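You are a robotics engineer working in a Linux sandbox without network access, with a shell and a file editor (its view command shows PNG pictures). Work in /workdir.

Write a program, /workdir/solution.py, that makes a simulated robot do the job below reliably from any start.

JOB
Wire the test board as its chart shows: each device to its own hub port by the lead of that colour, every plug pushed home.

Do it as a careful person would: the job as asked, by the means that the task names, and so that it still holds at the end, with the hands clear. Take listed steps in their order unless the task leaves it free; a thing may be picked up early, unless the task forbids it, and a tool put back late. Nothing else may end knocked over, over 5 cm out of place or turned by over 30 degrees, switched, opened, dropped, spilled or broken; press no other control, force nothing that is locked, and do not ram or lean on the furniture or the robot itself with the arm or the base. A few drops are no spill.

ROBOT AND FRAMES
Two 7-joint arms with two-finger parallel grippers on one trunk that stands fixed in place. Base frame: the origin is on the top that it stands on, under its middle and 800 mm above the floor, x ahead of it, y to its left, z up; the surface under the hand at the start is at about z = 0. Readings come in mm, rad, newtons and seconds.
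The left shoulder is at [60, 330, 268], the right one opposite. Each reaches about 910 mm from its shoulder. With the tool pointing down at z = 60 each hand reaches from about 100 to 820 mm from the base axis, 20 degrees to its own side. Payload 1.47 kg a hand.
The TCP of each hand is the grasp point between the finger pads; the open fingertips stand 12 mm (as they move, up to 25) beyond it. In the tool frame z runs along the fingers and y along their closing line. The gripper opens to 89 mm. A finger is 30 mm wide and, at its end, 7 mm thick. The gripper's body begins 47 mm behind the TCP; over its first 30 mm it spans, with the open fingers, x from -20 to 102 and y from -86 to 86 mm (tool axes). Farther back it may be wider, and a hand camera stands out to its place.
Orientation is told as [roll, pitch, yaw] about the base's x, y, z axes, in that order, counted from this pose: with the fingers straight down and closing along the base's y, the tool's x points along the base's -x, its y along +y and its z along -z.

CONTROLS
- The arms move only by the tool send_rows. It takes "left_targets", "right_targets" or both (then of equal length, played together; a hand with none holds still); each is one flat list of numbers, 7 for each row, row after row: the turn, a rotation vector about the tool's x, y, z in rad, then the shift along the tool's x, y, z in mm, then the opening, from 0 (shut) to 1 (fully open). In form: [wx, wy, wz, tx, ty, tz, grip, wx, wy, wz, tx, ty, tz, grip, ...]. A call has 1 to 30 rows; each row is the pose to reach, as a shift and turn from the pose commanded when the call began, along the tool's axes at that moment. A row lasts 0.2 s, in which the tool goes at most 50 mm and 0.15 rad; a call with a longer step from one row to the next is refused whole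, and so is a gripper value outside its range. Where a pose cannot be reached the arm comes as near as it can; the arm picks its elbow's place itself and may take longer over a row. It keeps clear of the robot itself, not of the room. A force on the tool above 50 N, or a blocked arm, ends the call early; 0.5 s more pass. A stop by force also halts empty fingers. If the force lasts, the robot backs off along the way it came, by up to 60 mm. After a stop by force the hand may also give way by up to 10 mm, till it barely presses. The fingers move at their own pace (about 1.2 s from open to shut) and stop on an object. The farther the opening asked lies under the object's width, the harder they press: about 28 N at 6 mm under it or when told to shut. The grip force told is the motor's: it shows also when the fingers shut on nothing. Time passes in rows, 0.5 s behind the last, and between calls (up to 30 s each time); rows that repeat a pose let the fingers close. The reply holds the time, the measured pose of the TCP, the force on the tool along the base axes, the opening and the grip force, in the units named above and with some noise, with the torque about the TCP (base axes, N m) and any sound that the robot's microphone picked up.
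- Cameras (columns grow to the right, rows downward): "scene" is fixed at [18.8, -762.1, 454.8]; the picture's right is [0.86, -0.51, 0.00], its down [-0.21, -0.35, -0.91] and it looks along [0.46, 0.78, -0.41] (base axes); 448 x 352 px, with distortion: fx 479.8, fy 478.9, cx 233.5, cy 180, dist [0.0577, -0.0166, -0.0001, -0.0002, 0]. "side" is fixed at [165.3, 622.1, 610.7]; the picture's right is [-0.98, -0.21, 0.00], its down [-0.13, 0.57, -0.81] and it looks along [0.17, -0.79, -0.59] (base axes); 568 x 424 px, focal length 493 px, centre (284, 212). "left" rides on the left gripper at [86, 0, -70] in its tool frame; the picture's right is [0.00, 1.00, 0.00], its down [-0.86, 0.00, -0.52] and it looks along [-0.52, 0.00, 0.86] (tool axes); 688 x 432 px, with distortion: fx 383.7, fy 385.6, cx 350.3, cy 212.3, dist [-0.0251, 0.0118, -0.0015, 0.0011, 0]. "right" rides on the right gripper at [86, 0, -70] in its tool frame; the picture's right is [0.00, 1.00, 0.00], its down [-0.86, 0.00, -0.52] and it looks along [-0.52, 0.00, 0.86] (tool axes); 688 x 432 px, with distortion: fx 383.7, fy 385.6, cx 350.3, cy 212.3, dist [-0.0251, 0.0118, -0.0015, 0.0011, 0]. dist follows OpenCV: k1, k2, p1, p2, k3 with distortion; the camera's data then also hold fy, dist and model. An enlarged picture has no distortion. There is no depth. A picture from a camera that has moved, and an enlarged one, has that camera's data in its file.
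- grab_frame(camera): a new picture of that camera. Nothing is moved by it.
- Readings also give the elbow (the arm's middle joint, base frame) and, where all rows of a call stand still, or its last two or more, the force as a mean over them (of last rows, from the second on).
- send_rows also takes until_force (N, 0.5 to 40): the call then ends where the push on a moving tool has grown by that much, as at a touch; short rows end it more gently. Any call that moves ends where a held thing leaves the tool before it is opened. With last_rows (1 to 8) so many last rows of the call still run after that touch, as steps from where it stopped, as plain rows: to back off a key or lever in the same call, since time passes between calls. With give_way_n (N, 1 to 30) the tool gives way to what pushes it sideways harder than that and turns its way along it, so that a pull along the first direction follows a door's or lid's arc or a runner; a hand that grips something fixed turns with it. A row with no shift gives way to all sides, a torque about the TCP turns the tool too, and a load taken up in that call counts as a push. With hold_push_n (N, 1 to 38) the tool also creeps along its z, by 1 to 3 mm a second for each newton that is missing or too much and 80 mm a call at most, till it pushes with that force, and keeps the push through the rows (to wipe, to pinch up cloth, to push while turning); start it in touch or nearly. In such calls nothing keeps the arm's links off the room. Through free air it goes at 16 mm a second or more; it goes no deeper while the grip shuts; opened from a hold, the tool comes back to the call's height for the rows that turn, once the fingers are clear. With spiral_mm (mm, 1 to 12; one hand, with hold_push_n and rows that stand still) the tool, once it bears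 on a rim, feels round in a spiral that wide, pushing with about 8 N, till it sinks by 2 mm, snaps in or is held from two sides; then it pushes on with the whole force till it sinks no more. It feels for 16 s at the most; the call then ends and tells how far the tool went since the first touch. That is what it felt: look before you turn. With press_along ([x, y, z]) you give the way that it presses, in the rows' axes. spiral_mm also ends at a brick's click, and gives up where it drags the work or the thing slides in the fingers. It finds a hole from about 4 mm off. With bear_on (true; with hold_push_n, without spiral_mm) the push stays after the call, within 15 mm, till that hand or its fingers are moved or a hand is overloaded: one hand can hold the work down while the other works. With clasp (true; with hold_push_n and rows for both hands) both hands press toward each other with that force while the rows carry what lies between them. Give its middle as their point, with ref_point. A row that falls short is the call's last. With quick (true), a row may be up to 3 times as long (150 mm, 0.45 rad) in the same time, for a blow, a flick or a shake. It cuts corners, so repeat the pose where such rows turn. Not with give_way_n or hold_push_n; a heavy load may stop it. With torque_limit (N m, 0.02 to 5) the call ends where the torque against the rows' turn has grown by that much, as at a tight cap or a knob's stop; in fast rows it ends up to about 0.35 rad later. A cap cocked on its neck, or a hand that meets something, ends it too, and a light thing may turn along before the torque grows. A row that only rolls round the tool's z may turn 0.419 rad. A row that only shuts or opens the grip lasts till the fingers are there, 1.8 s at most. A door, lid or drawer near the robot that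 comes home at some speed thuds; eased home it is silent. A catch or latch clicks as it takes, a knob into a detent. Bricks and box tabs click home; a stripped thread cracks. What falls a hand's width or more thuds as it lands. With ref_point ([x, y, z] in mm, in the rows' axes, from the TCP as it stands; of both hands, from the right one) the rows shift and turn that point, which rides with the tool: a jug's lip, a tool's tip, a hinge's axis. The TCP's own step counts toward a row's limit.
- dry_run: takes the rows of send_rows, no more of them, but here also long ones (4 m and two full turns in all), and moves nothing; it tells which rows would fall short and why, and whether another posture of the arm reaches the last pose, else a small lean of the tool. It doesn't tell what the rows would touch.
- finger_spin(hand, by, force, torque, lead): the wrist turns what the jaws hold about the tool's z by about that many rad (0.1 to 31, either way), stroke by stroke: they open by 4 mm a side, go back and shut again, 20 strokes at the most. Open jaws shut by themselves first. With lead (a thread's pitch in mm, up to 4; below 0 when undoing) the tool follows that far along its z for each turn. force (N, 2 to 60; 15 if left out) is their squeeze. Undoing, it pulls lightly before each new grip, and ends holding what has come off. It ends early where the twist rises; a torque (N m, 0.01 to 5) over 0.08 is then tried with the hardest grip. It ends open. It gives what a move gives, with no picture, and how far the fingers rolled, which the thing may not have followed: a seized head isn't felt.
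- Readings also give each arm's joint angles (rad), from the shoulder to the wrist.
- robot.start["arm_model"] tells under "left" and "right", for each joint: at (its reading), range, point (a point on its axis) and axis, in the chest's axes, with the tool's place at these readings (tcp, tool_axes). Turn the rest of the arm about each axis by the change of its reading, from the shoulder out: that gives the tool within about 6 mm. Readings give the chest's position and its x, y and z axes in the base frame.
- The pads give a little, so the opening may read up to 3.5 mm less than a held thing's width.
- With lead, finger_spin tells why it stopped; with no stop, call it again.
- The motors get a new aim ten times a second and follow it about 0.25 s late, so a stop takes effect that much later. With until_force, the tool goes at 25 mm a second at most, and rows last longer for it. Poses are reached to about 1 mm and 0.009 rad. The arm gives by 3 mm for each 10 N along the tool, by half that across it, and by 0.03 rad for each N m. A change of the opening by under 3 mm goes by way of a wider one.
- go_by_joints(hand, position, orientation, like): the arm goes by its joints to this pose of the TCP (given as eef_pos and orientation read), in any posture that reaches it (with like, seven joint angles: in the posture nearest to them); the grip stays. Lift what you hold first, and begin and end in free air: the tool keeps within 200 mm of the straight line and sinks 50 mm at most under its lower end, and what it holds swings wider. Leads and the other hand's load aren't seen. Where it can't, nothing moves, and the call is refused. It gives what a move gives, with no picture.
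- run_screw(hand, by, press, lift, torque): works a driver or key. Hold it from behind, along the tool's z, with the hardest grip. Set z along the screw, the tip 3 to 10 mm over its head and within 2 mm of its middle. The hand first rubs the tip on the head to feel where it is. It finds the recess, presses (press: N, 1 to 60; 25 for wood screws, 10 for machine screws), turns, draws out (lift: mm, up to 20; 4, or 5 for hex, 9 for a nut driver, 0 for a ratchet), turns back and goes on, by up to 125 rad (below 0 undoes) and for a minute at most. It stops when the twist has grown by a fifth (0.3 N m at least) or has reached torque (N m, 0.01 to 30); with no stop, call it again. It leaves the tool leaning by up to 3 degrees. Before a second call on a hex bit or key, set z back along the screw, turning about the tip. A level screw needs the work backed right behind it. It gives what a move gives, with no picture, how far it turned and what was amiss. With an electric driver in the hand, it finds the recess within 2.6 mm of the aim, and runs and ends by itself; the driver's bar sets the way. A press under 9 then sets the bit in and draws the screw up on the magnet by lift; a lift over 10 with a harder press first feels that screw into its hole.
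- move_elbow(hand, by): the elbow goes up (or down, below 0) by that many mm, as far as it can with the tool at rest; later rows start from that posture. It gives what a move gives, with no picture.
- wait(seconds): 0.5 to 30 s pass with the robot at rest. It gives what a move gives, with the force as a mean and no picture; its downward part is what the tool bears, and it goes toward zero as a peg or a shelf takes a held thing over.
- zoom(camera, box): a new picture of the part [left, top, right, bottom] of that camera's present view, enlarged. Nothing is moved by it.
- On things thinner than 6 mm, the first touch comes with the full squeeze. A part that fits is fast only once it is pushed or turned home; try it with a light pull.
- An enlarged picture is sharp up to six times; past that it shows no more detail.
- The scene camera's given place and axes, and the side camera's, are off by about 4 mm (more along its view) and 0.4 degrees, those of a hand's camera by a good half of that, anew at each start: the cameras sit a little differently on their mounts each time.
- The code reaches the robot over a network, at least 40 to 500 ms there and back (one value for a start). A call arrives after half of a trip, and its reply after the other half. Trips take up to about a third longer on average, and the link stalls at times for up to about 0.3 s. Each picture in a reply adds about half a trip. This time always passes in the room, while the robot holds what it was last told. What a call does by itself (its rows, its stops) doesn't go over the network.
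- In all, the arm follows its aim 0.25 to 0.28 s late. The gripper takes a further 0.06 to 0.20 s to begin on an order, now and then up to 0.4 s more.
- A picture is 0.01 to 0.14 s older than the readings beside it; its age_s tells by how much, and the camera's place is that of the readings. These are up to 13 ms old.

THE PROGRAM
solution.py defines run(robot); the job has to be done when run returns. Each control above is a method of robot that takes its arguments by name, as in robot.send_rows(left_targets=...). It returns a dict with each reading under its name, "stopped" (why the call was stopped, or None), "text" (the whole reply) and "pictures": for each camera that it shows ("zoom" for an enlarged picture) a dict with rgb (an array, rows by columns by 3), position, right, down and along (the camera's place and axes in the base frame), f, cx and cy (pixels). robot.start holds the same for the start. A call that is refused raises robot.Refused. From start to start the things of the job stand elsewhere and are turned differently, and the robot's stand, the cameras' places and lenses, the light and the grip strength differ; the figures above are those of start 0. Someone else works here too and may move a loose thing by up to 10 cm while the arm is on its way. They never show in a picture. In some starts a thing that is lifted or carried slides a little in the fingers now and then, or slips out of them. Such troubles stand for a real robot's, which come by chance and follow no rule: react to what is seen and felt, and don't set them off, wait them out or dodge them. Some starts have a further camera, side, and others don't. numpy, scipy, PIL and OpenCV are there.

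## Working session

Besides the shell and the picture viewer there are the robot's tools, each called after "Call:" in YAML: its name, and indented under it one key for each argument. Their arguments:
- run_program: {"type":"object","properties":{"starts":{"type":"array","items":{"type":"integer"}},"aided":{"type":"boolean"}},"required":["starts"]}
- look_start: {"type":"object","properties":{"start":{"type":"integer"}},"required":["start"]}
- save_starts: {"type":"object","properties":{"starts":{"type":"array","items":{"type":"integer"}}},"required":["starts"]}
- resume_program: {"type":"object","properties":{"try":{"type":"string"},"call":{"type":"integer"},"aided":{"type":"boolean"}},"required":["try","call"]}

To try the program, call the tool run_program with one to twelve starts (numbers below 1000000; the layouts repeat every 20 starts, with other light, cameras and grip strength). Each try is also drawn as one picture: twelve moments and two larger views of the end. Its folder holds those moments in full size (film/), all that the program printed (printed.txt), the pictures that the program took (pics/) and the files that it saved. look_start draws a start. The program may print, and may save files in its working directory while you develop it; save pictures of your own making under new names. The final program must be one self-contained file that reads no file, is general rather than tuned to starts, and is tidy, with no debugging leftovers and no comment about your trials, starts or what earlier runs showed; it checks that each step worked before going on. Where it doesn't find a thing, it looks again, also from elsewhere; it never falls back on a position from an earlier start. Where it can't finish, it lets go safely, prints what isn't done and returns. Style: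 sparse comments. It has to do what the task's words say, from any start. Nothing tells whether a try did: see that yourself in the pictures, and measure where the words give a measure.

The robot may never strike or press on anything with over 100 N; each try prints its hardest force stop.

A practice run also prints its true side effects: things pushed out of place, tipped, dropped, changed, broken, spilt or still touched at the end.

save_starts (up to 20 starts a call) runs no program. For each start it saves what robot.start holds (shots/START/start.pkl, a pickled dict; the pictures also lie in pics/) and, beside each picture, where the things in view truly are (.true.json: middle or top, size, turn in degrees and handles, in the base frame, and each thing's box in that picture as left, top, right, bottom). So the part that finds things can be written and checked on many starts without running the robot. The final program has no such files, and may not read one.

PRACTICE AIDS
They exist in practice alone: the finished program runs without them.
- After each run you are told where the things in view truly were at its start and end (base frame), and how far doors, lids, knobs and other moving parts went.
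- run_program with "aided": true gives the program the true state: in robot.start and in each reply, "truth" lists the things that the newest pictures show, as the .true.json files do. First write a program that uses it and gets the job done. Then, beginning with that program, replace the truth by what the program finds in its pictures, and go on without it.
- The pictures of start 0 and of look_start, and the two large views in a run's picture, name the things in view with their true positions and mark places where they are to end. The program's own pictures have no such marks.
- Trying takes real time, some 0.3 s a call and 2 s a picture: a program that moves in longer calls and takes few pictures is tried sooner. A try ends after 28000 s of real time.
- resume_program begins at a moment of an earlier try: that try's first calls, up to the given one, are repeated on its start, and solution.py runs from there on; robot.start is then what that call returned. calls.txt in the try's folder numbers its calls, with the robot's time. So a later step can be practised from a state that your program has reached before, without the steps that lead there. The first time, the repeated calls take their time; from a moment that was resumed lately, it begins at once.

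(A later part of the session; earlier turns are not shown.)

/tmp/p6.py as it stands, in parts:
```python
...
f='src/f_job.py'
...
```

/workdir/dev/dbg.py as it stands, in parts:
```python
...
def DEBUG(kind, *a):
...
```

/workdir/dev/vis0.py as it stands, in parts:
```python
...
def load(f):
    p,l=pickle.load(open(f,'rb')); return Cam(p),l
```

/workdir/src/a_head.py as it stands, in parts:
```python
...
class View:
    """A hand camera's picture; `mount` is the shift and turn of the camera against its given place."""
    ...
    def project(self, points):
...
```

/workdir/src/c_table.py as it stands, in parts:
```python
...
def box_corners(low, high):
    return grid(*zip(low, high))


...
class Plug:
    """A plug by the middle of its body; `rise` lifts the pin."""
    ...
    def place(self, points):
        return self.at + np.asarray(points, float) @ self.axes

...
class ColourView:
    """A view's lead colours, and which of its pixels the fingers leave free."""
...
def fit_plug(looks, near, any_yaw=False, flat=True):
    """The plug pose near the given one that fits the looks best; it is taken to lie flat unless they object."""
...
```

```bash
cd /workdir; cat src/d_hand.py src/e_plan.py
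```

```text
class Hand:
    """One arm. Rows count from the commanded pose, which is tracked here and drawn toward the measured one."""

    def __init__(self, robot, side):
        self.robot, self.side, self.reading = robot, side, robot.start
        self.aim, self.aim_axes, self.opening = self.at, self.axes, min(self.width, FULL_OPENING)
        self.mount, self.sounds = np.zeros(6), ""

    @property
    def at(self):
        return np.array(self.reading[self.side + "_eef_pos"], float)

    @property
    def axes(self):
        return tool_axes(*self.reading[self.side + "_orientation"])

    @property
    def yaw(self):
        return self.reading[self.side + "_orientation"][2]

    @property
    def tips(self):
        return self.at + FINGERTIP * self.axes[:, 2]

    @property
    def width(self):
        return float(self.reading[self.side + "_grip_width"])

    @property
    def force(self):
        return np.linalg.norm(self.reading[self.side + "_wrist_force"])

    @property
    def joints(self):
        return np.array(self.reading[self.side + "_joint angles"], float)

    def trust_reading(self, share=1.):
        self.aim = self.aim + share * (self.at - self.aim)
        self.aim_axes = self.aim_axes @ Rotation.from_rotvec(share * turn(self.aim_axes, self.axes)).as_matrix()

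    def targets(self, poses):
        rows = [np.r_[turn(self.aim_axes, axes), (at - self.aim) @ self.aim_axes, self.opening / FULL_OPENING]
                for at, axes in poses]
        return {self.side + "_targets": np.concatenate(rows).tolist()}

    def steps(self, path, step, angle):
        poses, (at, axes) = [], (self.aim, self.aim_axes)
        for goal, goal_axes in path:
            rotation = turn(axes, goal_axes)
            count = int(max(1, np.ceil(np.linalg.norm(goal - at) / step), np.ceil(np.linalg.norm(rotation) / angle)))
            poses += [(at + share * (goal - at), axes @ Rotation.from_rotvec(share * rotation).as_matrix())
                      for share in np.arange(1, count + 1) / count]
            at, axes = poses[-1]
        return poses

    def reaches(self, path):
        return "fall short" not in self.robot.dry_run(**self.targets(self.steps(path, 100., .3)[-30:]))["text"]

    def follow(self, path, step=45., rest=0, opening=None, **options):
        """Goes through the poses of the path and tells whether it got to the end."""
        self.opening = self.opening if opening is None else opening
        poses = self.steps(path, step, .13)
        poses += poses[-1:] * rest
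        for first in range(0, len(poses), 30):
            rows = poses[first:first + 30]
            self.reading = self.robot.send_rows(**self.targets(rows), **options)
            self.aim, self.aim_axes = rows[-1]
            self.sounds += "".join(line for line in self.reading["text"].splitlines() if line.startswith("heard"))
            DEBUG("move", self, options)
            if self.reading["stopped"] or "hold_push_n" in options or "out of reach" in self.reading["text"]:
                self.trust_reading()
                return False
        if self.force < 3:
            self.trust_reading(.5)
        return True

    def move(self, at, axes=None, **options):
        return self.follow([(np.asarray(at, float), self.aim_axes if axes is None else axes)], **options)

    def grip(self, opening):
        self.move(self.aim, opening=opening)

    def take_posture(self, joints):
        try:
            self.reading = self.robot.go_by_joints(hand=self.side, position=self.at.tolist(), like=joints,
                                                   orientation=self.reading[self.side + "_orientation"])
        except self.robot.Refused:
            return
        self.trust_reading()
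        DEBUG("posture", self.joints)

    def picture(self):
        reply = self.robot.grab_frame(camera=self.side)
        DEBUG("picture", self, reply)
        return View(reply["pictures"][self.side], self.at, self.axes, self.mount)

    def look(self, camera_at, target, lift=0.):
        """A picture from that place, with the target `lift` below its middle."""
        way = target - camera_at
        axes = tool_axes(0., CAMERA_TILT - np.arctan2(np.hypot(*way[:2]), -way[2]) - lift, np.arctan2(way[1], way[0]))
        self.move(camera_at - axes @ CAMERA_AT, axes, rest=2)
        return self.picture()


class Grasp:
    """How the fingers take a plug: `along` it from its middle, `skew` off its yaw, with `slack` to spare."""

    def __init__(self, plug, along=-5., skew=0., slack=11.):
        self.plug, self.along, self.skew, self.slack = plug, along, skew, slack
        self.yaw, self.opening = plug.yaw + skew, abs(plug.width / np.cos(skew)) + abs(30 * np.tan(skew)) + slack
        self.tips, self.axes = plug.point(along) - GRIP_DEPTH * UP, tool_axes(yaw=self.yaw)
        self.at = self.tips + FINGERTIP * UP
        self.above, self.offset = self.at + HOVER * UP, np.array([along - plug.behind, 0., FINGERTIP - GRIP_DEPTH])
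        self.reversed = np.cos(skew) < 0

    def of(self, plug):
        return Grasp(plug, self.along, self.skew, self.slack)

    def holding(self, plug):
        """The tool's pose that has the held plug at the place of this one."""
        # The wrist has more room to the right, so a reversed hand stops short of a half turn that way.
        return plug.place(self.offset), tool_axes(yaw=-2.5 if self.reversed else plug.yaw)

    def in_the_way(self, points):
        """How many points the fingers would meet, or shut in, on their way down; those they only brush count little."""
        ahead, aside, depth = ((points - self.tips) @ self.axes).T
        outside = (abs(aside) - self.opening / 2)[(abs(ahead) < 17) & (depth < -1)]
        high = depth[(abs(ahead) < 17) & (depth < -1)] < -10
        return (outside < 8).sum() + .1 * (high & (outside < 15)).sum()

    def clears(self, board):
        half = self.opening / 2
        parts = [box_corners([-15, -half - 14, 0], [15, half + 14, 58]),
                 box_corners([-15, -half - 45, 58], [15, half + 45, 72]), box_corners([-20, -62, 72], [102, 62, 73])]
        corners = self.tips + np.concatenate(parts) * [1, 1, -1] @ self.axes.T
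        return not np.any((board.gap(corners) < 3) & (corners[:, 2] < DEVICE_HEIGHT))


def hindrance(table, grasp):
    """How much is in a grasp's way; loose plugs weigh more than cables, and seated plugs and devices forbid it."""
    plug = grasp.plug
    if not grasp.clears(table.board) or any(grasp.in_the_way(other.place(PLUG_TOP)) for other in table.seated.values()):
        return np.inf
    points = [other.place(grid(SLEEVE_END - np.arange(0., 20.), [-2, 2], [1])) for other in table.seated.values()]
    for colour, cable in table.cables.items():
        along, aside, _ = ((cable - plug.at) @ plug.axes.T).T
        own = (colour == plug.colour) & (along < 20) & (along > -45) & (abs(aside) < 8)
        points += [cable[~own] + side * CABLE_RADIUS * plug.axes[1] + CABLE_RADIUS * UP for side in (-1, 1)]
    plugs = sum(grasp.in_the_way(other.place(PLUG_TOP)) for other in table.plugs if other is not plug)
    return grasp.in_the_way(np.concatenate(points)) + 10 * plugs


def grasps(table, plug, tolerance):
    """Ways to take the plug with at most so much in their way, the best first."""
    toward_board, ways = np.sign(wrap(table.board.yaw - plug.yaw)), []
    for along, skew, slack in itertools.product((-5., -10.), (0., .17, .34), (11., 5.)):
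        grasp = Grasp(plug, along, toward_board * skew, slack)
        count = hindrance(table, grasp)
        if count <= tolerance:
            ways.append((count + 2 * (along != -5) + 20 * skew + (slack != 11), grasp))
    return [grasp for _, grasp in sorted(ways, key=lambda way: way[0])]


def makeshift_grasps(table, colour, tolerance):
    """Holds that do to move a plug, though not to wire it: by an end or by its cable, either way round."""
    cable, holds = table.cables[colour], []
    for plug in table.loose[colour]:
        holds += [(plug, along) for along in (4., 13., 20., -14., -22.)]
        for point in cable[::12]:
            if 45 < level_distance(point, plug.at) < 90 and point[2] < 12:
                holds.append((CablePiece(plug, cable[level_distance(cable, point) < 12]), 0.))

    def bother(grasp):
        trail = grasp.plug.place(grid(grasp.along - np.arange(15., 70., 5.), [0], [0]))
        crossed = table.room(trail, table.loose[colour]).min() < 6
        return abs(grasp.offset[0]) + 30 * grasp.reversed + 100 * crossed

    ways = [Grasp(part, along, skew, 9.) for part, along in holds for skew in (0., -np.pi)]
    return sorted((grasp for grasp in ways if hindrance(table, grasp) <= tolerance), key=bother)


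def ways_out(table, colour, arcs):
    """Where a lead's plugs should go, the outer one first, so that these arcs won't come to lie on them."""
    board, plugs = table.board, table.loose[colour]
    if not any(board.spanned(arcs, plug.at, ARC_MARGIN) for plug in plugs):
        return []
    ends = board.side(board.sockets[np.ravel(arcs)])
    sense = np.sign(np.mean([board.side(plug.at) for plug in plugs]) - (ends.min() + ends.max()) / 2)
    ways = [(plug, board.point(min(board.gap(plug.at), 105), sense * ((sense * ends).max() + room), HALF_WIDTH))
            for plug, room in zip(sorted(plugs, key=lambda plug: -sense * board.side(plug.at)), ASIDE)]
    return [(plug, spot) for plug, spot in ways if sense * (board.side(spot) - board.side(plug.at)) > 15]


def lead_orders(table, chart):
    """Orders for the loose leads, first those that lay least of them under leads that are wired."""
    board = table.board
    loose = [colour for colour in COLOURS if table.loose[colour] and not set(chart[colour]) & set(table.seated)]

    def burial(colour, later):
        arcs = [pair for other, pair in chart.items() if other != colour and other not in later]
        lead = np.r_[[plug.at for plug in table.loose[colour]], table.cables[colour]]
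        shares = np.array([board.spanned([pair], lead, 15).mean() for pair in arcs])
        others = np.array([board.side(plug.at) for other in set(loose) - {colour} for plug in table.loose[other]])
        moves = [level_distance(plug.at, spot) / 600
                 + .3 * np.sum((others < board.side(plug.at)) != (others < board.side(spot)))
                 for plug, spot in ways_out(table, colour, arcs)]
        return shares.sum() + (shares > .03).sum() * (2 if table.snares(colour) else .3) + sum(moves)

    costs = {(colour, later): burial(colour, later) for colour in loose for count in range(len(loose))
             for later in map(frozenset, itertools.combinations(set(loose) - {colour}, count))}
    return sorted(itertools.permutations(loose),
                  key=lambda order: sum(costs[colour, frozenset(order[i + 1:])] for i, colour in enumerate(order)))


def near_robot(points):
    return np.any([level_distance(points, body) < radius for body, radius in KEEP_OFF], 0)


def resting_place(table, plug, near, thrift=.12):
    """A free place to lay a plug down; each mm from the given point counts as `thrift` mm less room."""
    board = table.board
    room = np.min([table.room(board.spots + along * board.inward, [plug]) for along in (-25, 0, 20)], 0)
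    merit = np.minimum(room, 45) - 15 * board.spanned(table.arcs, board.spots, 0)
    merit -= 1000 * near_robot(board.spots - plug.behind * board.inward)
    spot = board.spots[np.argmax(merit - thrift * level_distance(board.spots, near))]
    way = spot - plug.point(-150)
    return Plug(plug.colour, spot, board.yaw + np.clip(wrap(np.arctan2(way[1], way[0]) - board.yaw), -.5, .5))


def partner_side(table, plug):
    """The lead's other plug, and where it lies: from -1 (to the right of this one) to 1 (to its left)."""
    other = next((other for other in table.loose[plug.colour] if other is not plug), plug)
    return other, np.clip((other.at - plug.at) @ plug.axes[1] / 40, -1, 1)


def landing(table, plug, pair):
    """The socket for a lead's held plug, and the place with most room for its other plug."""
    board, options = table.board, []
    for socket, other in (pair, pair[::-1]):
        spans = board.side(board.spots) - board.side(board.sockets[socket])
        sense = np.sign(board.side(board.sockets[other]) - board.side(board.sockets[socket]))
        fit = (sense * spans > 130) & (sense * spans < 290) & (board.gap(board.spots) > 95)
        merit = -.15 * level_distance(board.spots, board.sockets[other] - 110 * board.inward)
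        # A lead lies flattest when it bends the way that it did before.
        merit += 5 * sense * partner_side(table, plug)[1]
        options += [(bonus, socket, Plug(plug.colour, spot, board.yaw + 1.4 * np.arcsin(span / LEAD_LENGTH)))
                    for bonus, spot, span in zip(merit[fit], board.spots[fit], spans[fit])]
    outlines = np.array([[place.point(along) for along in (-35, 0, 30)] for _, _, place in options])
    room = table.room(outlines, [other for other in table.plugs if other.colour == plug.colour]).min(1)
    return options[np.argmax(np.minimum(room, 65) + [option[0] for option in options])][1:]


def leaning(tips, yaw):
    """The pose with the fingertips at that point; the tool leans outward where it can't reach upright."""
    out = (tips - RIGHT_SHOULDER) * [1, 1, 0]
    far = np.linalg.norm(out)
    lean = np.clip((np.hypot(far - 76, tips[2]) - 580) / 200, 0, .9)
    axes = Rotation.from_rotvec(lean * np.cross(out / far, UP)).as_matrix() @ tool_axes(yaw=yaw)
    return tips - FINGERTIP * axes[:, 2], axes


def drawn_back(start, yaw, back, z):
    """The point that far behind `start` at that height, or as far as the robot's own body leaves room."""
    for distance in np.arange(back, -100, -3):
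        point = start - distance * heading(yaw)
        if not near_robot(point):
            break
    return np.r_[point[:2], z]


def lifting_path(table, grasp, start):
    """Peels the cable off the table without dragging it, till the other plug hangs free."""
    board, plug = table.board, grasp.plug
    other, side = partner_side(table, plug)
    # Carried well across its partner, the plug folds the loop open and away from a thing that stands in it.
    sideways = plug.axes[1] * side * (1 if table.snares(plug.colour) else .4)
    path = [leaning(drawn_back(start + across * sideways, plug.yaw, back, start[2] + rise), grasp.yaw)
            for rise, back, across in PEEL]
    over = other.at + 40 * board.inward
    # A plug within a wired lead's arc is drawn out backward.
    back = max(220 - board.gap(over), 50) if board.spanned(table.arcs, other.at, 0) else 50
    return path + [leaning(drawn_back(over, board.yaw, back, 410), board.yaw),
                   leaning(drawn_back(over, board.yaw, back - 30, HANGING_HEIGHT), board.yaw)]


def laying_path(board, start, place):
    """Brings the hanging plug over its place, sets it down and pays the cable out behind it."""
    over = place.point(9) + HANGING_OFFSET * board.inward
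    points = [drawn_back(over, place.yaw, back, z) for z, back in LAY]
    return [leaning(point, board.yaw) for point in [*np.linspace(start, points[0], 6)[1:], *points[1:]]]
```

```bash
cd /workdir; cat src/f_job.py; cat dev/build.py; cat dev/show.py
```

```text
class Job:
    def __init__(self, robot):
        self.robot, self.hand = robot, Hand(robot, "right")
        self.board = self.chart = self.table = None
        self.latched, self.pressed = set(), set()
        self.misses, self.moved_aside, self.drawn_out = [], collections.Counter(), collections.Counter()

    def get_ready(self):
        left = Hand(self.robot, "left")
        left.follow([(np.r_[min(left.at[0], 380), left.at[1], 390], left.axes), (LEFT_PARKED, tool_axes())])
        self.hand.move(np.r_[RIGHT_HOME[0], np.clip(self.hand.at[1], -400, -150), RIGHT_HOME[2]], tool_axes())
        if abs(self.hand.joints[-1] - RIGHT_POSTURE[-1]) > np.pi:
            self.hand.take_posture(RIGHT_POSTURE)

    def find_board(self):
        """Finds the sockets and calibrates the hand's camera on them; gives the views that it took."""
        hand = self.hand
        for x, y, z in ((180, -80, 330), (170, 30, 380), (200, -170, 390), (150, -60, 430)):
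            views = [hand.look(np.array([x, y, z], float), np.array([x + 275, y, USUAL_SOCKET_HEIGHT]))]
            sockets = find_socket_row(views[0])
            if len(sockets) < 2 * len(COLOURS):
                continue
            board = Board(sockets)
            for gap, side, z, toward, lift in BOARD_STATIONS:
                views.append(hand.look(board.point(gap, side, z), board.point(0, toward, USUAL_SOCKET_HEIGHT), lift))
            for _ in range(2):
                sockets, mount, counts, miss = adjust(views, sockets, hand.mount)
                hand.mount = mount if miss < 1 else hand.mount
            DEBUG("board", sockets, mount, counts, miss)
            if counts.min() >= 3 and miss < .5:
                self.board = Board(sockets)
                return [view.remounted(mount) for view in views]
        raise Trouble("the board's sockets weren't found")

    def learn_chart(self, face_views):
        board = self.board
        for gap, side, z in ((255, 0, 370), (290, 40, 390), (225, -30, 340), (255, 70, 330)):
            view = self.hand.look(board.point(gap, side, z), board.point(-95, side / 2, 240), .15)
            try:
                self.chart = read_chart(view, face_views, board.sockets)
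                return
            except Trouble as trouble:
                reason = trouble
        raise reason

    def survey(self, attempt):
        """Looks at the table from three places, which differ from attempt to attempt."""
        hand, board = self.hand, self.board
        back, aside = SURVEY_SHIFTS[attempt % len(SURVEY_SHIFTS)]
        looks, seated = [], {}
        for gap, side, pitch in SURVEY_STATIONS[::1 if board.side(hand.at) < 0 else -1]:
            station = board.point(gap + back, side + aside, 370)
            hand.move(station, tool_axes(0., pitch, board.yaw), opening=FULL_OPENING, rest=1)
            looks.append(ColourView(hand.picture(), hand.width))
            if side == 0 and (abs(hand.joints[2]) > .6 or abs(hand.joints[0] - RIGHT_POSTURE[0]) > .8):
                hand.take_posture(RIGHT_POSTURE)
        for colour, pair in self.chart.items():
            for socket in pair:
                home = board.home(colour, socket)
                plug = fit_plug(looks, home, flat=False)
                along, aside, above = home.axes @ (plug.at - home.at)
                DEBUG("seat?", colour, socket, round(plug.match, 2), np.array([along, aside, above]))
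                in_place = -11 < along < 5 and abs(aside) < 4 and abs(above) < 7
                if in_place and plug.match > (0 if socket in self.latched else .4):
                    seated[socket] = plug
                if socket not in seated or along + above / 2 < (-4.5 if socket in self.pressed else -2.6):
                    self.latched.discard(socket)
        self.table = Table(looks, board, seated)
        DEBUG("table", self.table)

    def missed(self, plug):
        return sum(other.colour == plug.colour and level_distance(other.at, plug.at) < 15 for other in self.misses)

    def in_reach(self, ways, attempt):
        """The first of these grasps that the hand reaches, or None; each attempt begins with another."""
        first = attempt % max(len(ways), 1)
        return next((grasp for grasp in ways[first:] + ways[:first]
                     if self.hand.reaches([(grasp.above + 60 * UP, grasp.axes), (grasp.at, grasp.axes)])), None)

    def choose(self, plugs, tolerance):
        """The grasp for the handiest of these plugs, or None."""
        def bother(plug):
            side = self.board.side(plug.at)
            return (2 * self.missed(plug) + (plug.at[2] > HALF_WIDTH) + self.board.spanned(self.table.arcs, plug.at, 10)
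                    + (-abs(side) / 20 if self.table.snares(plug.colour) else side / 500))

        for plug in sorted(plugs, key=bother):
            if self.missed(plug) < 2 + tolerance // 20:
                grasp = self.in_reach(grasps(self.table, plug, tolerance), self.missed(plug))
                if grasp:
                    return grasp
        return None

    def guarded(self, path, step=20., limit=4.):
        """Goes along the path unless something is in the way or holds the lead back."""
        if not self.hand.follow(path, step, until_force=limit) and np.linalg.norm(self.hand.at - path[-1][0]) > 3.5:
            self.latched.clear()
            raise Mishap("the hand was stopped")

    def holds(self, plug):
        return -2.5 < self.hand.width - plug.width < 1.3

    def look_closely(self, plug):
        close = fit_plug([ColourView(self.hand.picture(), self.hand.width)], plug)
        DEBUG("close", plug, close)
        if close.match < .4 or np.linalg.norm(close.at - plug.at) > 6:
            raise Mishap("the plug isn't where it was seen")
        return close if plug.at[2] < 30 else Plug(plug.colour, close.at, plug.yaw)

    def take(self, grasp):
        hand, plug = self.hand, grasp.plug
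        DEBUG("take", type(plug).__name__, grasp.at, round(grasp.yaw, 2), grasp.offset[0], round(grasp.opening, 1))
        self.misses.append(plug)
        approach = [(grasp.above + 60 * UP, grasp.axes), (grasp.above, grasp.axes)]
        if not hand.follow(approach, opening=grasp.opening, rest=2):
            raise Mishap("the plug is out of reach")
        made = grasp if plug.behind else grasp.of(self.look_closely(plug))
        hand.move(made.at + 50 * UP, made.axes)
        self.guarded([(made.at + 12 * UP, made.axes)], step=5., limit=3.)
        hand.trust_reading()
        self.guarded([(made.at, made.axes)], step=4., limit=3.)
        hand.grip(0.)
        if not self.holds(plug):
            hand.grip(grasp.opening)
            raise Mishap("the plug isn't held")
        grasp.offset += np.array([heading(made.yaw), np.zeros(3), UP]) @ (hand.at - made.at)
        return grasp

    def let_go(self):
        hand = self.hand
        hand.move(hand.at, opening=hand.opening)
        hand.grip(max(hand.opening, 24.))
        back = self.board.inward * (self.board.gap(hand.at) < 30)
        hand.follow([(hand.aim - 3 * back, hand.aim_axes), (hand.aim - 6 * back + 70 * UP, hand.aim_axes)], step=20.)

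    def raised(self):
        """The hand's pose lifted over the seated plugs and clear of the devices."""
        hand = self.hand
        at = hand.aim + max(CARRY - hand.aim[2], 0.) * UP
        return at - max(0., 50 - self.board.gap(at)) * self.board.inward, hand.aim_axes

    def lay_down(self, grasp, place):
        """Sets what is held down at that place, or where the hand is if something holds it back."""
        hand = self.hand
        at, axes = grasp.holding(place)
        if not hand.follow([self.raised(), (at + 60 * UP, axes)], step=20., until_force=7.):
            at, axes = drawn_back(self.raised()[0], self.board.yaw, 0, at[2]), tool_axes(yaw=hand.yaw)
        for _ in range(3):
            if hand.move(at + UP, axes, step=8., until_force=3.) or hand.at[2] < at[2] + 20:
                break
        self.let_go()

    def short_of(self, home):
        return (home - self.hand.at) @ self.board.inward

    def push(self, home):
        hand, inward = self.hand, self.board.inward
        hand.move(hand.aim + ((home - hand.aim) @ inward + 8) * inward, step=2., until_force=25.)

    def push_home(self, home, axes):
        """Pushes the held plug into the socket before it, feeling for the hole if need be; tells whether it went in."""
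        hand, inward = self.hand, self.board.inward
        hand.sounds = ""
        if hand.move(home - 4 * inward, axes, step=2., until_force=10.):
            self.push(home)
        if "snap" not in hand.sounds and self.short_of(home) > 5:
            hand.move(hand.at - 2 * inward, axes)
            hand.move(hand.aim, rest=2, hold_push_n=15, spiral_mm=5, press_along=[-1, 0, 0])
            if "snap" not in hand.sounds and self.short_of(home) < 7:
                self.push(home)
        DEBUG("seated", hand.sounds, hand.at - home)
        return "snap" in hand.sounds or self.short_of(home) < 5

    def plug_in(self, grasp, socket):
        hand, inward = self.hand, self.board.inward
        home, axes = grasp.holding(self.board.home(grasp.plug.colour, socket))
        over = np.r_[(home - 30 * inward)[:2], CARRY]
        self.guarded([self.raised(), (over, axes), (home - 24 * inward, axes)], step=12.)
        hand.move(home - 18 * inward, step=3., rest=1)
        hand.trust_reading()
        if not self.holds(grasp.plug):
            raise Mishap("the plug was lost")
        if not self.push_home(home, axes):
            hand.move(hand.at - 15 * inward, step=4.)
            raise Mishap("the plug didn't find its socket")
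        self.let_go()
        self.pressed.discard(socket)
        if "snap" in hand.sounds:
            self.latched.add(socket)

    def seated_grasp(self, socket):
        seen = self.table.seated[socket]
        home = self.board.home(seen.colour, socket)
        along = min((seen.at - home.at) @ home.axes[0] + 1, 0)
        return Grasp(Plug(seen.colour, home.point(along), home.yaw), along=-7., slack=9.)

    def press(self, socket):
        """Takes a plug that stands in its socket and pushes it till it stops."""
        grasp = self.take(self.seated_grasp(socket))
        home, _ = grasp.holding(self.board.home(grasp.plug.colour, socket))
        self.push(home)
        DEBUG("pressed", socket, self.hand.at - home)
        if self.short_of(home) < 2.5:
            self.latched.add(socket)
            self.pressed.add(socket)
        self.let_go()

    def connect(self, grasp, sockets):
        """Takes the plug to one of the sockets; where it is to be a lead's first, the lead is lifted and laid anew."""
        table, board, hand = self.table, self.board, self.hand
        plug, near, socket = grasp.plug, grasp.plug.at, sockets[0]
        self.take(grasp)
        try:
            if plug.at[2] > 30 and board.gap(plug.at) < 30:
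                hand.move(hand.aim - 22 * board.inward, step=2., until_force=20.)
            if len(sockets) > 1:
                socket, place = landing(table, plug, sockets)
                DEBUG("landing", socket, place.at, round(place.yaw, 2))
                self.guarded(lifting_path(table, grasp, hand.tips))
                self.guarded(laying_path(board, hand.tips, place))
                table.plugs = [other for other in table.plugs if other.colour != plug.colour] + [place]
                near = board.sockets[socket] - 90 * board.inward
            self.plug_in(grasp, socket)
        except (Mishap, self.robot.Refused):
            if hand.width > CABLE_RADIUS:
                self.lay_down(grasp, resting_place(table, plug, near))
            raise

    def move_aside(self, order):
        """Lays a plug of a later lead out of the way, if wiring the first would bury it."""
        table, board = self.table, self.board
        for i, colour in enumerate(order[1:], 1):
            arcs = table.arcs + [self.chart[other] for other in order[:i]]
            places = np.array([plug.at for plug in table.loose[colour]])
            in_the_way = board.spanned([self.chart[order[0]]], places, ARC_MARGIN).any()
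            if not in_the_way or board.spanned(table.arcs, places, 0).any() or self.moved_aside[colour] > 3:
                continue
            for plug, spot in ways_out(table, colour, arcs)[:1]:
                easy = level_distance(plug.at, spot) < LEAD_LENGTH / 2 and not table.entangles(plug, spot)
                grasp = easy and self.choose([plug], TOLERANCES[1])
                if grasp:
                    DEBUG("STEP aside", colour, plug.at, spot)
                    self.moved_aside[colour] += 1
                    self.lay_down(self.take(grasp), resting_place(table, plug, spot, thrift=1.))
                    return True
        return False

    def draw_out(self, colour, tolerance):
        """Lays a plug that can't be taken for wiring on a free place, by whatever hold there is."""
        attempt = self.drawn_out[colour]
        grasp = attempt < 5 and self.in_reach(makeshift_grasps(self.table, colour, tolerance), attempt ** 2)
        if grasp:
            DEBUG("STEP draw", colour, grasp.plug.at, round(grasp.offset[0]), grasp.reversed)
            self.drawn_out[colour] += 1
            near = grasp.plug.point(grasp.plug.behind)
            self.lay_down(self.take(grasp), resting_place(self.table, grasp.plug, near))
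        return bool(grasp)

    def begin_anew(self, colour):
        """Pulls a lead's one seated plug, to lay the other anew."""
        for socket, plug in self.table.seated.items():
            if plug.colour == colour and self.missed(plug) < 2:
                DEBUG("STEP unplug", socket)
                self.connect(self.seated_grasp(socket), self.chart[colour])
                return True
        return False

    def advance(self, patient):
        """Does the next step, if it sees one; while `patient`, only the one that it likes best."""
        table = self.table
        empty = {colour: [socket for socket in self.chart[colour] if socket not in table.seated] for colour in COLOURS}
        plans = {colour: [colour] for colour in COLOURS if len(empty[colour]) == 1}
        for order in filter(None, lead_orders(table, self.chart)):
            plans.setdefault(order[0], order)
        options = [(tolerance, *plan) for tolerance in TOLERANCES for plan in plans.items()]
        for tolerance, colour, order in options[:1] if patient else options:
            grasp = self.choose(table.loose[colour], tolerance)
            DEBUG("STEP", "first" if len(empty[colour]) == 2 else "second", tuple(order), grasp.plug.at if grasp else None)
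            if grasp and not self.move_aside(order):
                self.connect(grasp, empty[colour])
            if grasp or not patient and (self.draw_out(colour, tolerance) or self.begin_anew(colour)):
                return True
        doubtful = set(table.seated) - self.latched
        if not doubtful or patient and any(empty.values()):
            return False
        DEBUG("STEP press", min(doubtful))
        self.press(min(doubtful, key=lambda socket: self.missed(table.seated[socket])))
        return True

    def wire(self):
        idle = 0
        for _ in range(60):
            self.survey(idle)
            if len(self.latched) == len(self.board.sockets):
                return
            try:
                idle = 0 if self.advance(patient=idle == 0) else idle + 1
            except (Mishap, self.robot.Refused) as mishap:
                DEBUG("MISHAP", mishap)
                self.let_go()
            if idle > len(SURVEY_SHIFTS):
                raise Trouble("no plug that is left can be taken")
        raise Trouble("too many attempts failed")

    def undone(self):
        if not self.chart:
            return "no lead is wired"
        colours = [colour for colour, pair in self.chart.items() if not set(pair) <= self.latched]
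        return "not wired for certain: " + ", ".join(colours)


def run(robot):
    job = Job(robot)
    try:
        job.get_ready()
        job.learn_chart(job.find_board())
        job.wire()
        print("All four leads are wired as the chart shows, every plug pushed home.")
    except (Trouble, robot.Refused) as trouble:
        print(f"Stopped, {trouble}; {job.undone()}.")
import sys,glob,re
# build.py final | dev [tail]
src=''.join(open(f).read() for f in sorted(glob.glob('/workdir/src/*.py')))
if sys.argv[1]=='final':
    src=''.join(l for l in src.splitlines(True) if not l.strip().startswith('DEBUG('))
else:
    src+=open('/workdir/dev/dbg.py').read()+open('/workdir/dev/draw.py').read()
    for f in sys.argv[2:]: src+='\n\n'+open(f).read()
compile(src,'solution','exec')
open('/workdir/solution.py','w').write(src); print(len(src.splitlines()),'lines')
import sys,cv2,numpy as np
# usage: show.py out cols scale files...
out,cols,sc=sys.argv[1],int(sys.argv[2]),float(sys.argv[3])
ims=[cv2.imread(f) for f in sys.argv[4:]]
H,W=ims[0].shape[:2]
r=[]
for f,i in zip(sys.argv[4:],ims):
    k=min(W/i.shape[1],H/i.shape[0])*sc
    i=cv2.resize(i,None,fx=k,fy=k,interpolation=cv2.INTER_AREA if k<1 else cv2.INTER_CUBIC)
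    c=np.zeros((int(H*sc)+1,int(W*sc)+1,3),np.uint8); c[:i.shape[0],:i.shape[1]]=i[:c.shape[0],:c.shape[1]]
    cv2.putText(c,f.split('/')[-1][:-4],(3,14),0,0.5,(0,255,255),1); r.append(c)
while len(r)%cols: r.append(r[0]*0)
cv2.imwrite(out,np.vstack([np.hstack(r[i:i+cols]) for i in range(0,len(r),cols)]))
```

```bash
cd /workdir; sed -n 150,330p runs/020_start313/log.txt | grep -v '^seat?' | grep -v '^   mv' | cut -c1-260
```

```text
   pic 26 None [ 1.2  -0.6  -0.5   2.08 -0.08  1.79 -2.35] cpu 27.6
   pic 27 None [ 1.31 -0.36 -0.24  1.98  0.06  1.59 -2.05] cpu 27.7
   pic 28 None [ 1.22  0.37 -0.26  1.16  0.32  1.76 -2.13] cpu 27.8
table 28 r 0.90@[426.  86.] | r 0.79@[406.  25.] | y 0.84@[ 325. -279.] | y 0.54@[ 358. -258.] | g 0.66@[294.  68.] | g 0.65@[280. 131.] | b 0.47@[324. -69.] things [array([161., 266.,   6.]), array([162., 265.,   6.])]
STEP second ('blue',) [324.01 -69.06  10.43]
take Plug [320.84 -72.92  33.92] 0.88 -5.0 19.0
   pic 29 None [ 1.49 -0.27 -0.71  2.56 -0.24  0.8  -3.06] cpu 32.4
close b 0.47 -> b 0.36
MISHAP the plug isn't where it was seen
   pic 30 None [ 1.2  -0.59 -0.49  2.07 -0.07  1.8  -2.34] cpu 32.6
   pic 31 None [ 1.3  -0.35 -0.23  1.96  0.06  1.6  -2.05] cpu 32.7
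   pic 32 None [ 1.26  0.37 -0.32  1.16  0.34  1.78 -2.14] cpu 32.8
table 32 r 0.90@[426.  86.] | r 0.81@[406.  25.] | y 0.85@[ 325. -279.] | y 0.54@[ 358. -258.] | g 0.67@[294.  68.] | g 0.66@[280. 131.] | b 0.47@[324. -69.] things [array([162., 266.,   6.]), array([162., 265.,   6.])]
STEP second ('blue',) None
   pic 33 None [ 1.08  0.84 -0.23  0.37  0.45  2.07 -2.04] cpu 36.8
   pic 34 None [ 1.42 -0.14 -0.36  1.77  0.08  1.57 -2.09] cpu 36.9
   pic 35 None [ 1.28 -0.41 -0.56  1.96 -0.02  1.73 -2.36] cpu 37.0
table 35 r 0.88@[406.  25.] | r 0.82@[426.  86.] | y 0.86@[ 325. -279.] | y 0.55@[ 358. -258.] | g 0.69@[294.  68.] | g 0.68@[280. 131.] | b 0.53@[324. -69.] things [array([161., 264.,   6.]), array([162., 266.,   6.])]
STEP second ('blue',) None
STEP draw blue [323.82 -68.9   11.55] 4 False
take Plug [326.32 -65.77  35.05] 0.9 4.0 23.0
   pic 36 None [ 1.61 -0.25 -0.83  2.52 -0.26  0.81 -3.05] cpu 42.6
close b 0.53 -> b 0.37
MISHAP the plug isn't where it was seen
   pic 37 None [ 1.38 -0.42 -0.62  1.94 -0.04  1.74 -2.32] cpu 42.7
   pic 38 None [ 1.48 -0.13 -0.41  1.76  0.08  1.58 -2.07] cpu 42.8
   pic 39 None [ 1.11  0.85 -0.38  0.36  0.55  2.08 -2.07] cpu 42.9
table 39 r 0.88@[406.  25.] | r 0.81@[426.  86.] | y 0.86@[ 325. -279.] | y 0.55@[ 359. -259.] | g 0.69@[280. 131.] | g 0.69@[294.  68.] | b 0.53@[324. -69.] things [array([162., 266.,   6.]), array([161., 265.,   6.])]
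STEP second ('blue',) None
STEP draw blue [323.77 -68.77  11.55] 13 False
take Plug [332.03 -58.73  35.05] 0.88 13.0 23.0
   pic 40 None [ 1.7  -0.21 -0.92  2.49 -0.24  0.79 -3.06] cpu 47.6
close b 0.53 -> b 0.39
MISHAP the plug isn't where it was seen
   pic 41 None [ 1.45 -0.46 -0.67  1.95 -0.07  1.75 -2.29] cpu 47.7
   pic 42 None [ 1.55 -0.15 -0.47  1.77  0.07  1.58 -2.06] cpu 47.8
   pic 43 None [ 1.11  0.85 -0.41  0.36  0.58  2.09 -2.07] cpu 47.9
table 43 r 0.88@[406.  25.] | r 0.80@[426.  86.] | y 0.86@[ 325. -279.] | y 0.55@[ 358. -259.] | g 0.69@[294.  68.] | g 0.69@[280. 131.] | b 0.55@[324. -69.] things [array([162., 265.,   6.]), array([161., 264.,   6.])]
STEP second ('blue',) None
STEP draw blue [323.81 -68.72  11.68] 13 True
take Plug [331.91 -58.56  35.17] -2.24 13.0 23.0
   pic 44 None [ 1.6  -0.17 -0.82  2.48 -0.17  0.79  0.01] cpu 53.4
close b 0.55 -> b 0.75
   pic 45 None [ 1.46  0.42 -0.62  1.13  0.46  1.82 -2.21] cpu 53.6
   pic 46 None [ 1.71 -0.41 -0.53  1.98 -0.07  1.58 -1.91] cpu 53.7
   pic 47 None [ 1.54 -0.74 -0.67  2.07 -0.2   1.83 -2.14] cpu 53.8
table 47 r 0.91@[406.  25.] | r 0.90@[427.  86.] | y 0.90@[ 325. -280.] | y 0.76@[ 358. -258.] | g 0.67@[294.  68.] | g 0.66@[280. 131.] | b 0.78@[327. -15.] things [array([161., 265.,   6.]), array([162., 266.,   6.])]
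STEP second ('blue',) [326.73 -14.64   7.  ]
take Plug [323.52 -18.48  30.5 ] 0.87 -5.0 25.0
   pic 48 None [ 2.28 -0.28 -1.39  2.41 -0.38  0.82 -2.85] cpu 57.5
close b 0.78 -> b 0.87
seated heard: snap [0.26 0.44 0.44]
   pic 49 None [ 1.62 -0.79 -0.7   2.08 -0.25  1.84 -2.08] cpu 57.6
   pic 50 None [ 1.82 -0.43 -0.61  1.96 -0.1   1.59 -1.88] cpu 57.7
posture [ 1.11 -0.33 -0.07  1.96  0.1   1.59 -2.09]
   pic 51 None [ 1.08  0.36 -0.06  1.16  0.26  1.76 -2.09] cpu 57.9
table 51 r 0.90@[406.  25.] | r 0.90@[426.  86.] | y 0.89@[ 325. -279.] | y 0.81@[ 358. -258.] | g 0.67@[294.  69.] | g 0.66@[280. 131.] things [array([162., 266.,   6.]), array([161., 265.,   6.])]
STEP first ('red', 'green', 'yellow') [405.58  24.91   7.  ]
take Plug [400.82  26.46  30.5 ] -0.31 -5.0 25.0
   pic 52 None [ 0.96  0.2  -0.15  2.1   0.04  0.85 -2.05] cpu 61.4
close r 0.90 -> r 0.93
landing 6 [354.49  21.56   7.  ] 0.61
```

```bash
cd /workdir; cat dev/dbg.py | head -70; python3 - <<'E'
import pickle,cv2,numpy as np
ims=[]
for n in (23,25,36,44):
    d=pickle.load(open(f'runs/020_start313/pic{n:03d}.pkl','rb'))
    print(type(d), d.keys() if isinstance(d,dict) else len(d))
    break
E
```

```text
import time as _time, pickle as _pickle
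np.set_printoptions(suppress=True, precision=2, linewidth=220)
_LOG = open('log.txt', 'a', buffering=1) if __name__ != '__main__' else None
_STATE = {'truth': None, 'n': 0}
def LOG(*a):
    print(*a, file=_LOG)
def DEBUG(kind, *a):
    if kind == 'move':
        h, o = a; r = h.reading
        extra = [l for l in r['text'].split('\n') if not l.startswith(('left', 'right_', 'chest', 't:', 'truth', 'right joints allow'))]
        LOG('   mv', r['t'], h.side[0], h.aim.round(1), 'rpy', np.array(r[h.side + '_orientation']), 'err', (h.at - h.aim).round(1), (turn(h.aim_axes, h.axes) * 1000).round(),
            'F', np.array(r[h.side+'_wrist_force']), 'w', h.width, o or '', [e[:200] for e in extra] or '')
    elif kind == 'picture':
        h, r = a; t = r.get('truth')
        _STATE['truth'] = t['things'] if isinstance(t, dict) else t
        _STATE['n'] += 1
        LOG('   pic', _STATE['n'], r.get('t'), np.array(h.reading['right_joint angles']), 'cpu %.1f' % _time.process_time())
        _pickle.dump(dict(at=h.at, axes=h.axes, mount=h.mount, width=h.width, truth=_STATE['truth']), open('pic%03d.pkl' % _STATE['n'], 'wb'))
    elif kind == 'table':
        T = a[0]
        cv2.imwrite('table%03d.png' % _STATE['n'], draw_table(T, 1)[..., ::-1])
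        looks, T.looks = T.looks, None
        _pickle.dump(dict(plugs=[vars(p) for c in T.loose.values() for p in c], seated={k:vars(p) for k,p in T.seated.items()}, cables=T.cables, things=T.things, sockets=T.board.sockets), open('table%03d.pkl' % _STATE['n'], 'wb'))
        T.looks = looks
        LOG('table', _STATE['n'], ' | '.join('%s@%s' % (plugerr(p), p.at[:2].round()) for c in T.loose.values() for p in c), 'things', [t.round() for t in T.things][:4])
    elif kind == 'close':
        LOG('close', plugerr(a[0]), '->', plugerr(a[1]))
    else:
        LOG(kind, *a)
def plugerr(p):
    ts = [t for t in _STATE['truth'] or [] if t['name'] == p.colour + ' plug']
    if not ts: return '%s %.2f' % (p.colour[0], p.match)
    t = min(ts, key=lambda t: np.linalg.norm(p.at - t['centre']))
    return '%s %.2f %s %.0f' % (p.colour[0], p.match, np.round(p.point(-1) - t['centre']).astype(int), np.degrees(wrap(p.yaw - np.radians(t['yaw'] + 90))))

<class 'dict'> dict_keys(['at', 'axes', 'mount', 'width', 'truth'])
```

```bash
cd /workdir; ls runs/020_start313/pics | sed -n 1,12p; ls runs/020_start313/pics | grep png | sed -n '24,32p;38,50p'
```

```text
000_left.json
000_left.png
000_right.json
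000_right.png
000_scene.json
000_scene.png
000_side.json
000_side.png
005_right.json
005_right.png
007_right.json
007_right.png
083_right.png
087_right.png
109_right.png
111_right.png
114_right.png
117_right.png
123_right.png
125_right.png
127_right.png
145_right.png
147_right.png
151_right.png
157_right.png
159_right.png
161_right.png
164_right.png
170_right.png
172_right.png
174_right.png
178_right.png
190_right.png
192_right.png
```

```bash
cd /workdir; P=runs/020_start313/pics; python3 - <<'E'
import glob,cv2,numpy as np
fs=sorted(f for f in glob.glob('/workdir/runs/020_start313/pics/*_right.png'))
fs=[f for f in fs if not f.endswith('000_right.png')]
print(len(fs))
ims=[cv2.imread(fs[n-1]) for n in (23,25,36,44)]
cv2.imwrite('/workdir/v/313.png',np.vstack([np.hstack(ims[:2]),np.hstack(ims[2:])]))
E
```

```text
75
```

View /workdir/v/313.png

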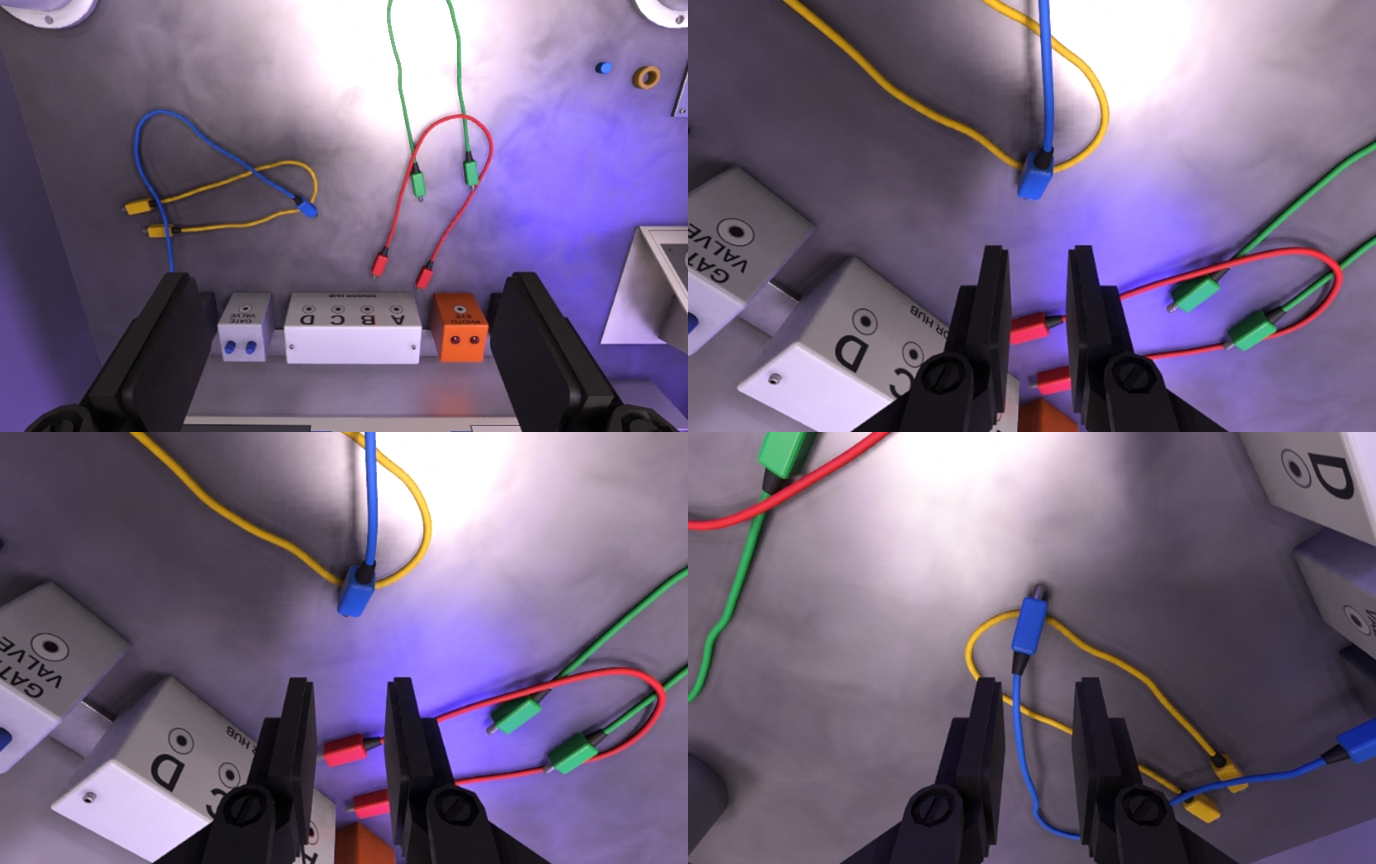

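```bash
cd /workdir; ls dev; cat > dev/t313.py <<'E'
import glob,cv2,numpy as np,json,pickle,sys
src=''.join(open(f).read() for f in sorted(glob.glob('/workdir/src/*.py')))
exec(src); DEBUG=lambda *a:None
np.set_printoptions(suppress=True,precision=2,linewidth=200)
def load(run,n):
    fs=sorted(f for f in glob.glob(f'{run}/pics/*_right.png') if not f.endswith('000_right.png'))
    f=fs[n-1]; j=json.load(open(f[:-4]+'.json')); d=pickle.load(open(f'{run}/pic{n:03d}.pkl','rb'))
    j['rgb']=cv2.imread(f)[...,::-1]
    return ColourView(View(j,d['at'],d['axes'],d['mount']),d['width'])
if __name__=='__main__':
    run='/workdir/runs/020_start313'
    out=[]
    for n in (22,23,24,25,36,44):
        L=load(run,n)
        p=Plug('blue',[324,-69,10.5],.89)
        c=fit_plug([L],p); print(n,c.at,c.yaw,c.rise,c.match)
        px=L.view.project(p.at).astype(int); r=45
        crop=L.view.rgb[max(px[1]-r,0):px[1]+r,px[0]-r:px[0]+r]; s=L.shares[3][max(px[1]-r,0):px[1]+r,px[0]-r:px[0]+r]
        print(L.view.rgb[px[1],px[0]])
        a=cv2.resize(np.ascontiguousarray(crop),(270,270),interpolation=cv2.INTER_NEAREST); b=cv2.resize((np.dstack([s]*3)*255).astype(np.uint8),(270,270),interpolation=cv2.INTER_NEAREST)
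        for q in L.view.project(c.place(box_corners([-15,-7,-7],[15,7,7]))):
            cv2.circle(a,tuple(((q-px+r)*3).astype(int).tolist()),2,(255,255,255),-1)
        out.append(np.vstack([a,b]))
    cv2.imwrite('/workdir/v/313b.png',np.hstack(out)[...,::-1])
E
python3 dev/t313.py
```

```text
build.py
dbg.py
draw.py
e1.py
e2.py
e3.py
e4.py
e5.py
e6.py
e7.py
e8.py
e9.py
lib0.py
lib1.py
mont.py
off.py
p1.py
res.py
show.py
src_v1
src_v2
src_v3
src_v4
strip.py
sub.py
sum.sh
t1.py
t10.py
t11.py
t12.py
t13.py
t14.py
t15.py
t16.py
t17.py
t18.py
t19.py
t2.py
t20.py
t21.py
t3.py
t4.py
t5.py
t6.py
t7.py
t8.py
t9.py
variants.py
vis0.py
x1.py
x2.py
x3.py
22 [322.53 -67.59  10.5 ] 0.6949999999999998 0.0 0.515679322618783
[ 48  92 224]
23 [325.78 -68.35  10.5 ] 0.8449999999999998 0.0 0.49409626135077944
[ 39  81 207]
24 [324.46 -70.02  10.5 ] 0.8974999999999991 0.0 0.7070217820431325
[ 43  82 211]
25 [320.79 -68.15  10.5 ] 0.6875 0.0 0.3675043621030117
[ 62  87 177]
36 [322.82 -66.5   10.5 ] 0.6574999999999993 0.0 0.3691713082333441
[ 37  69 170]
44 [319.95 -69.91  10.5 ] 0.6724999999999994 0.0 0.7632927959706309
[ 39  72 184]
```

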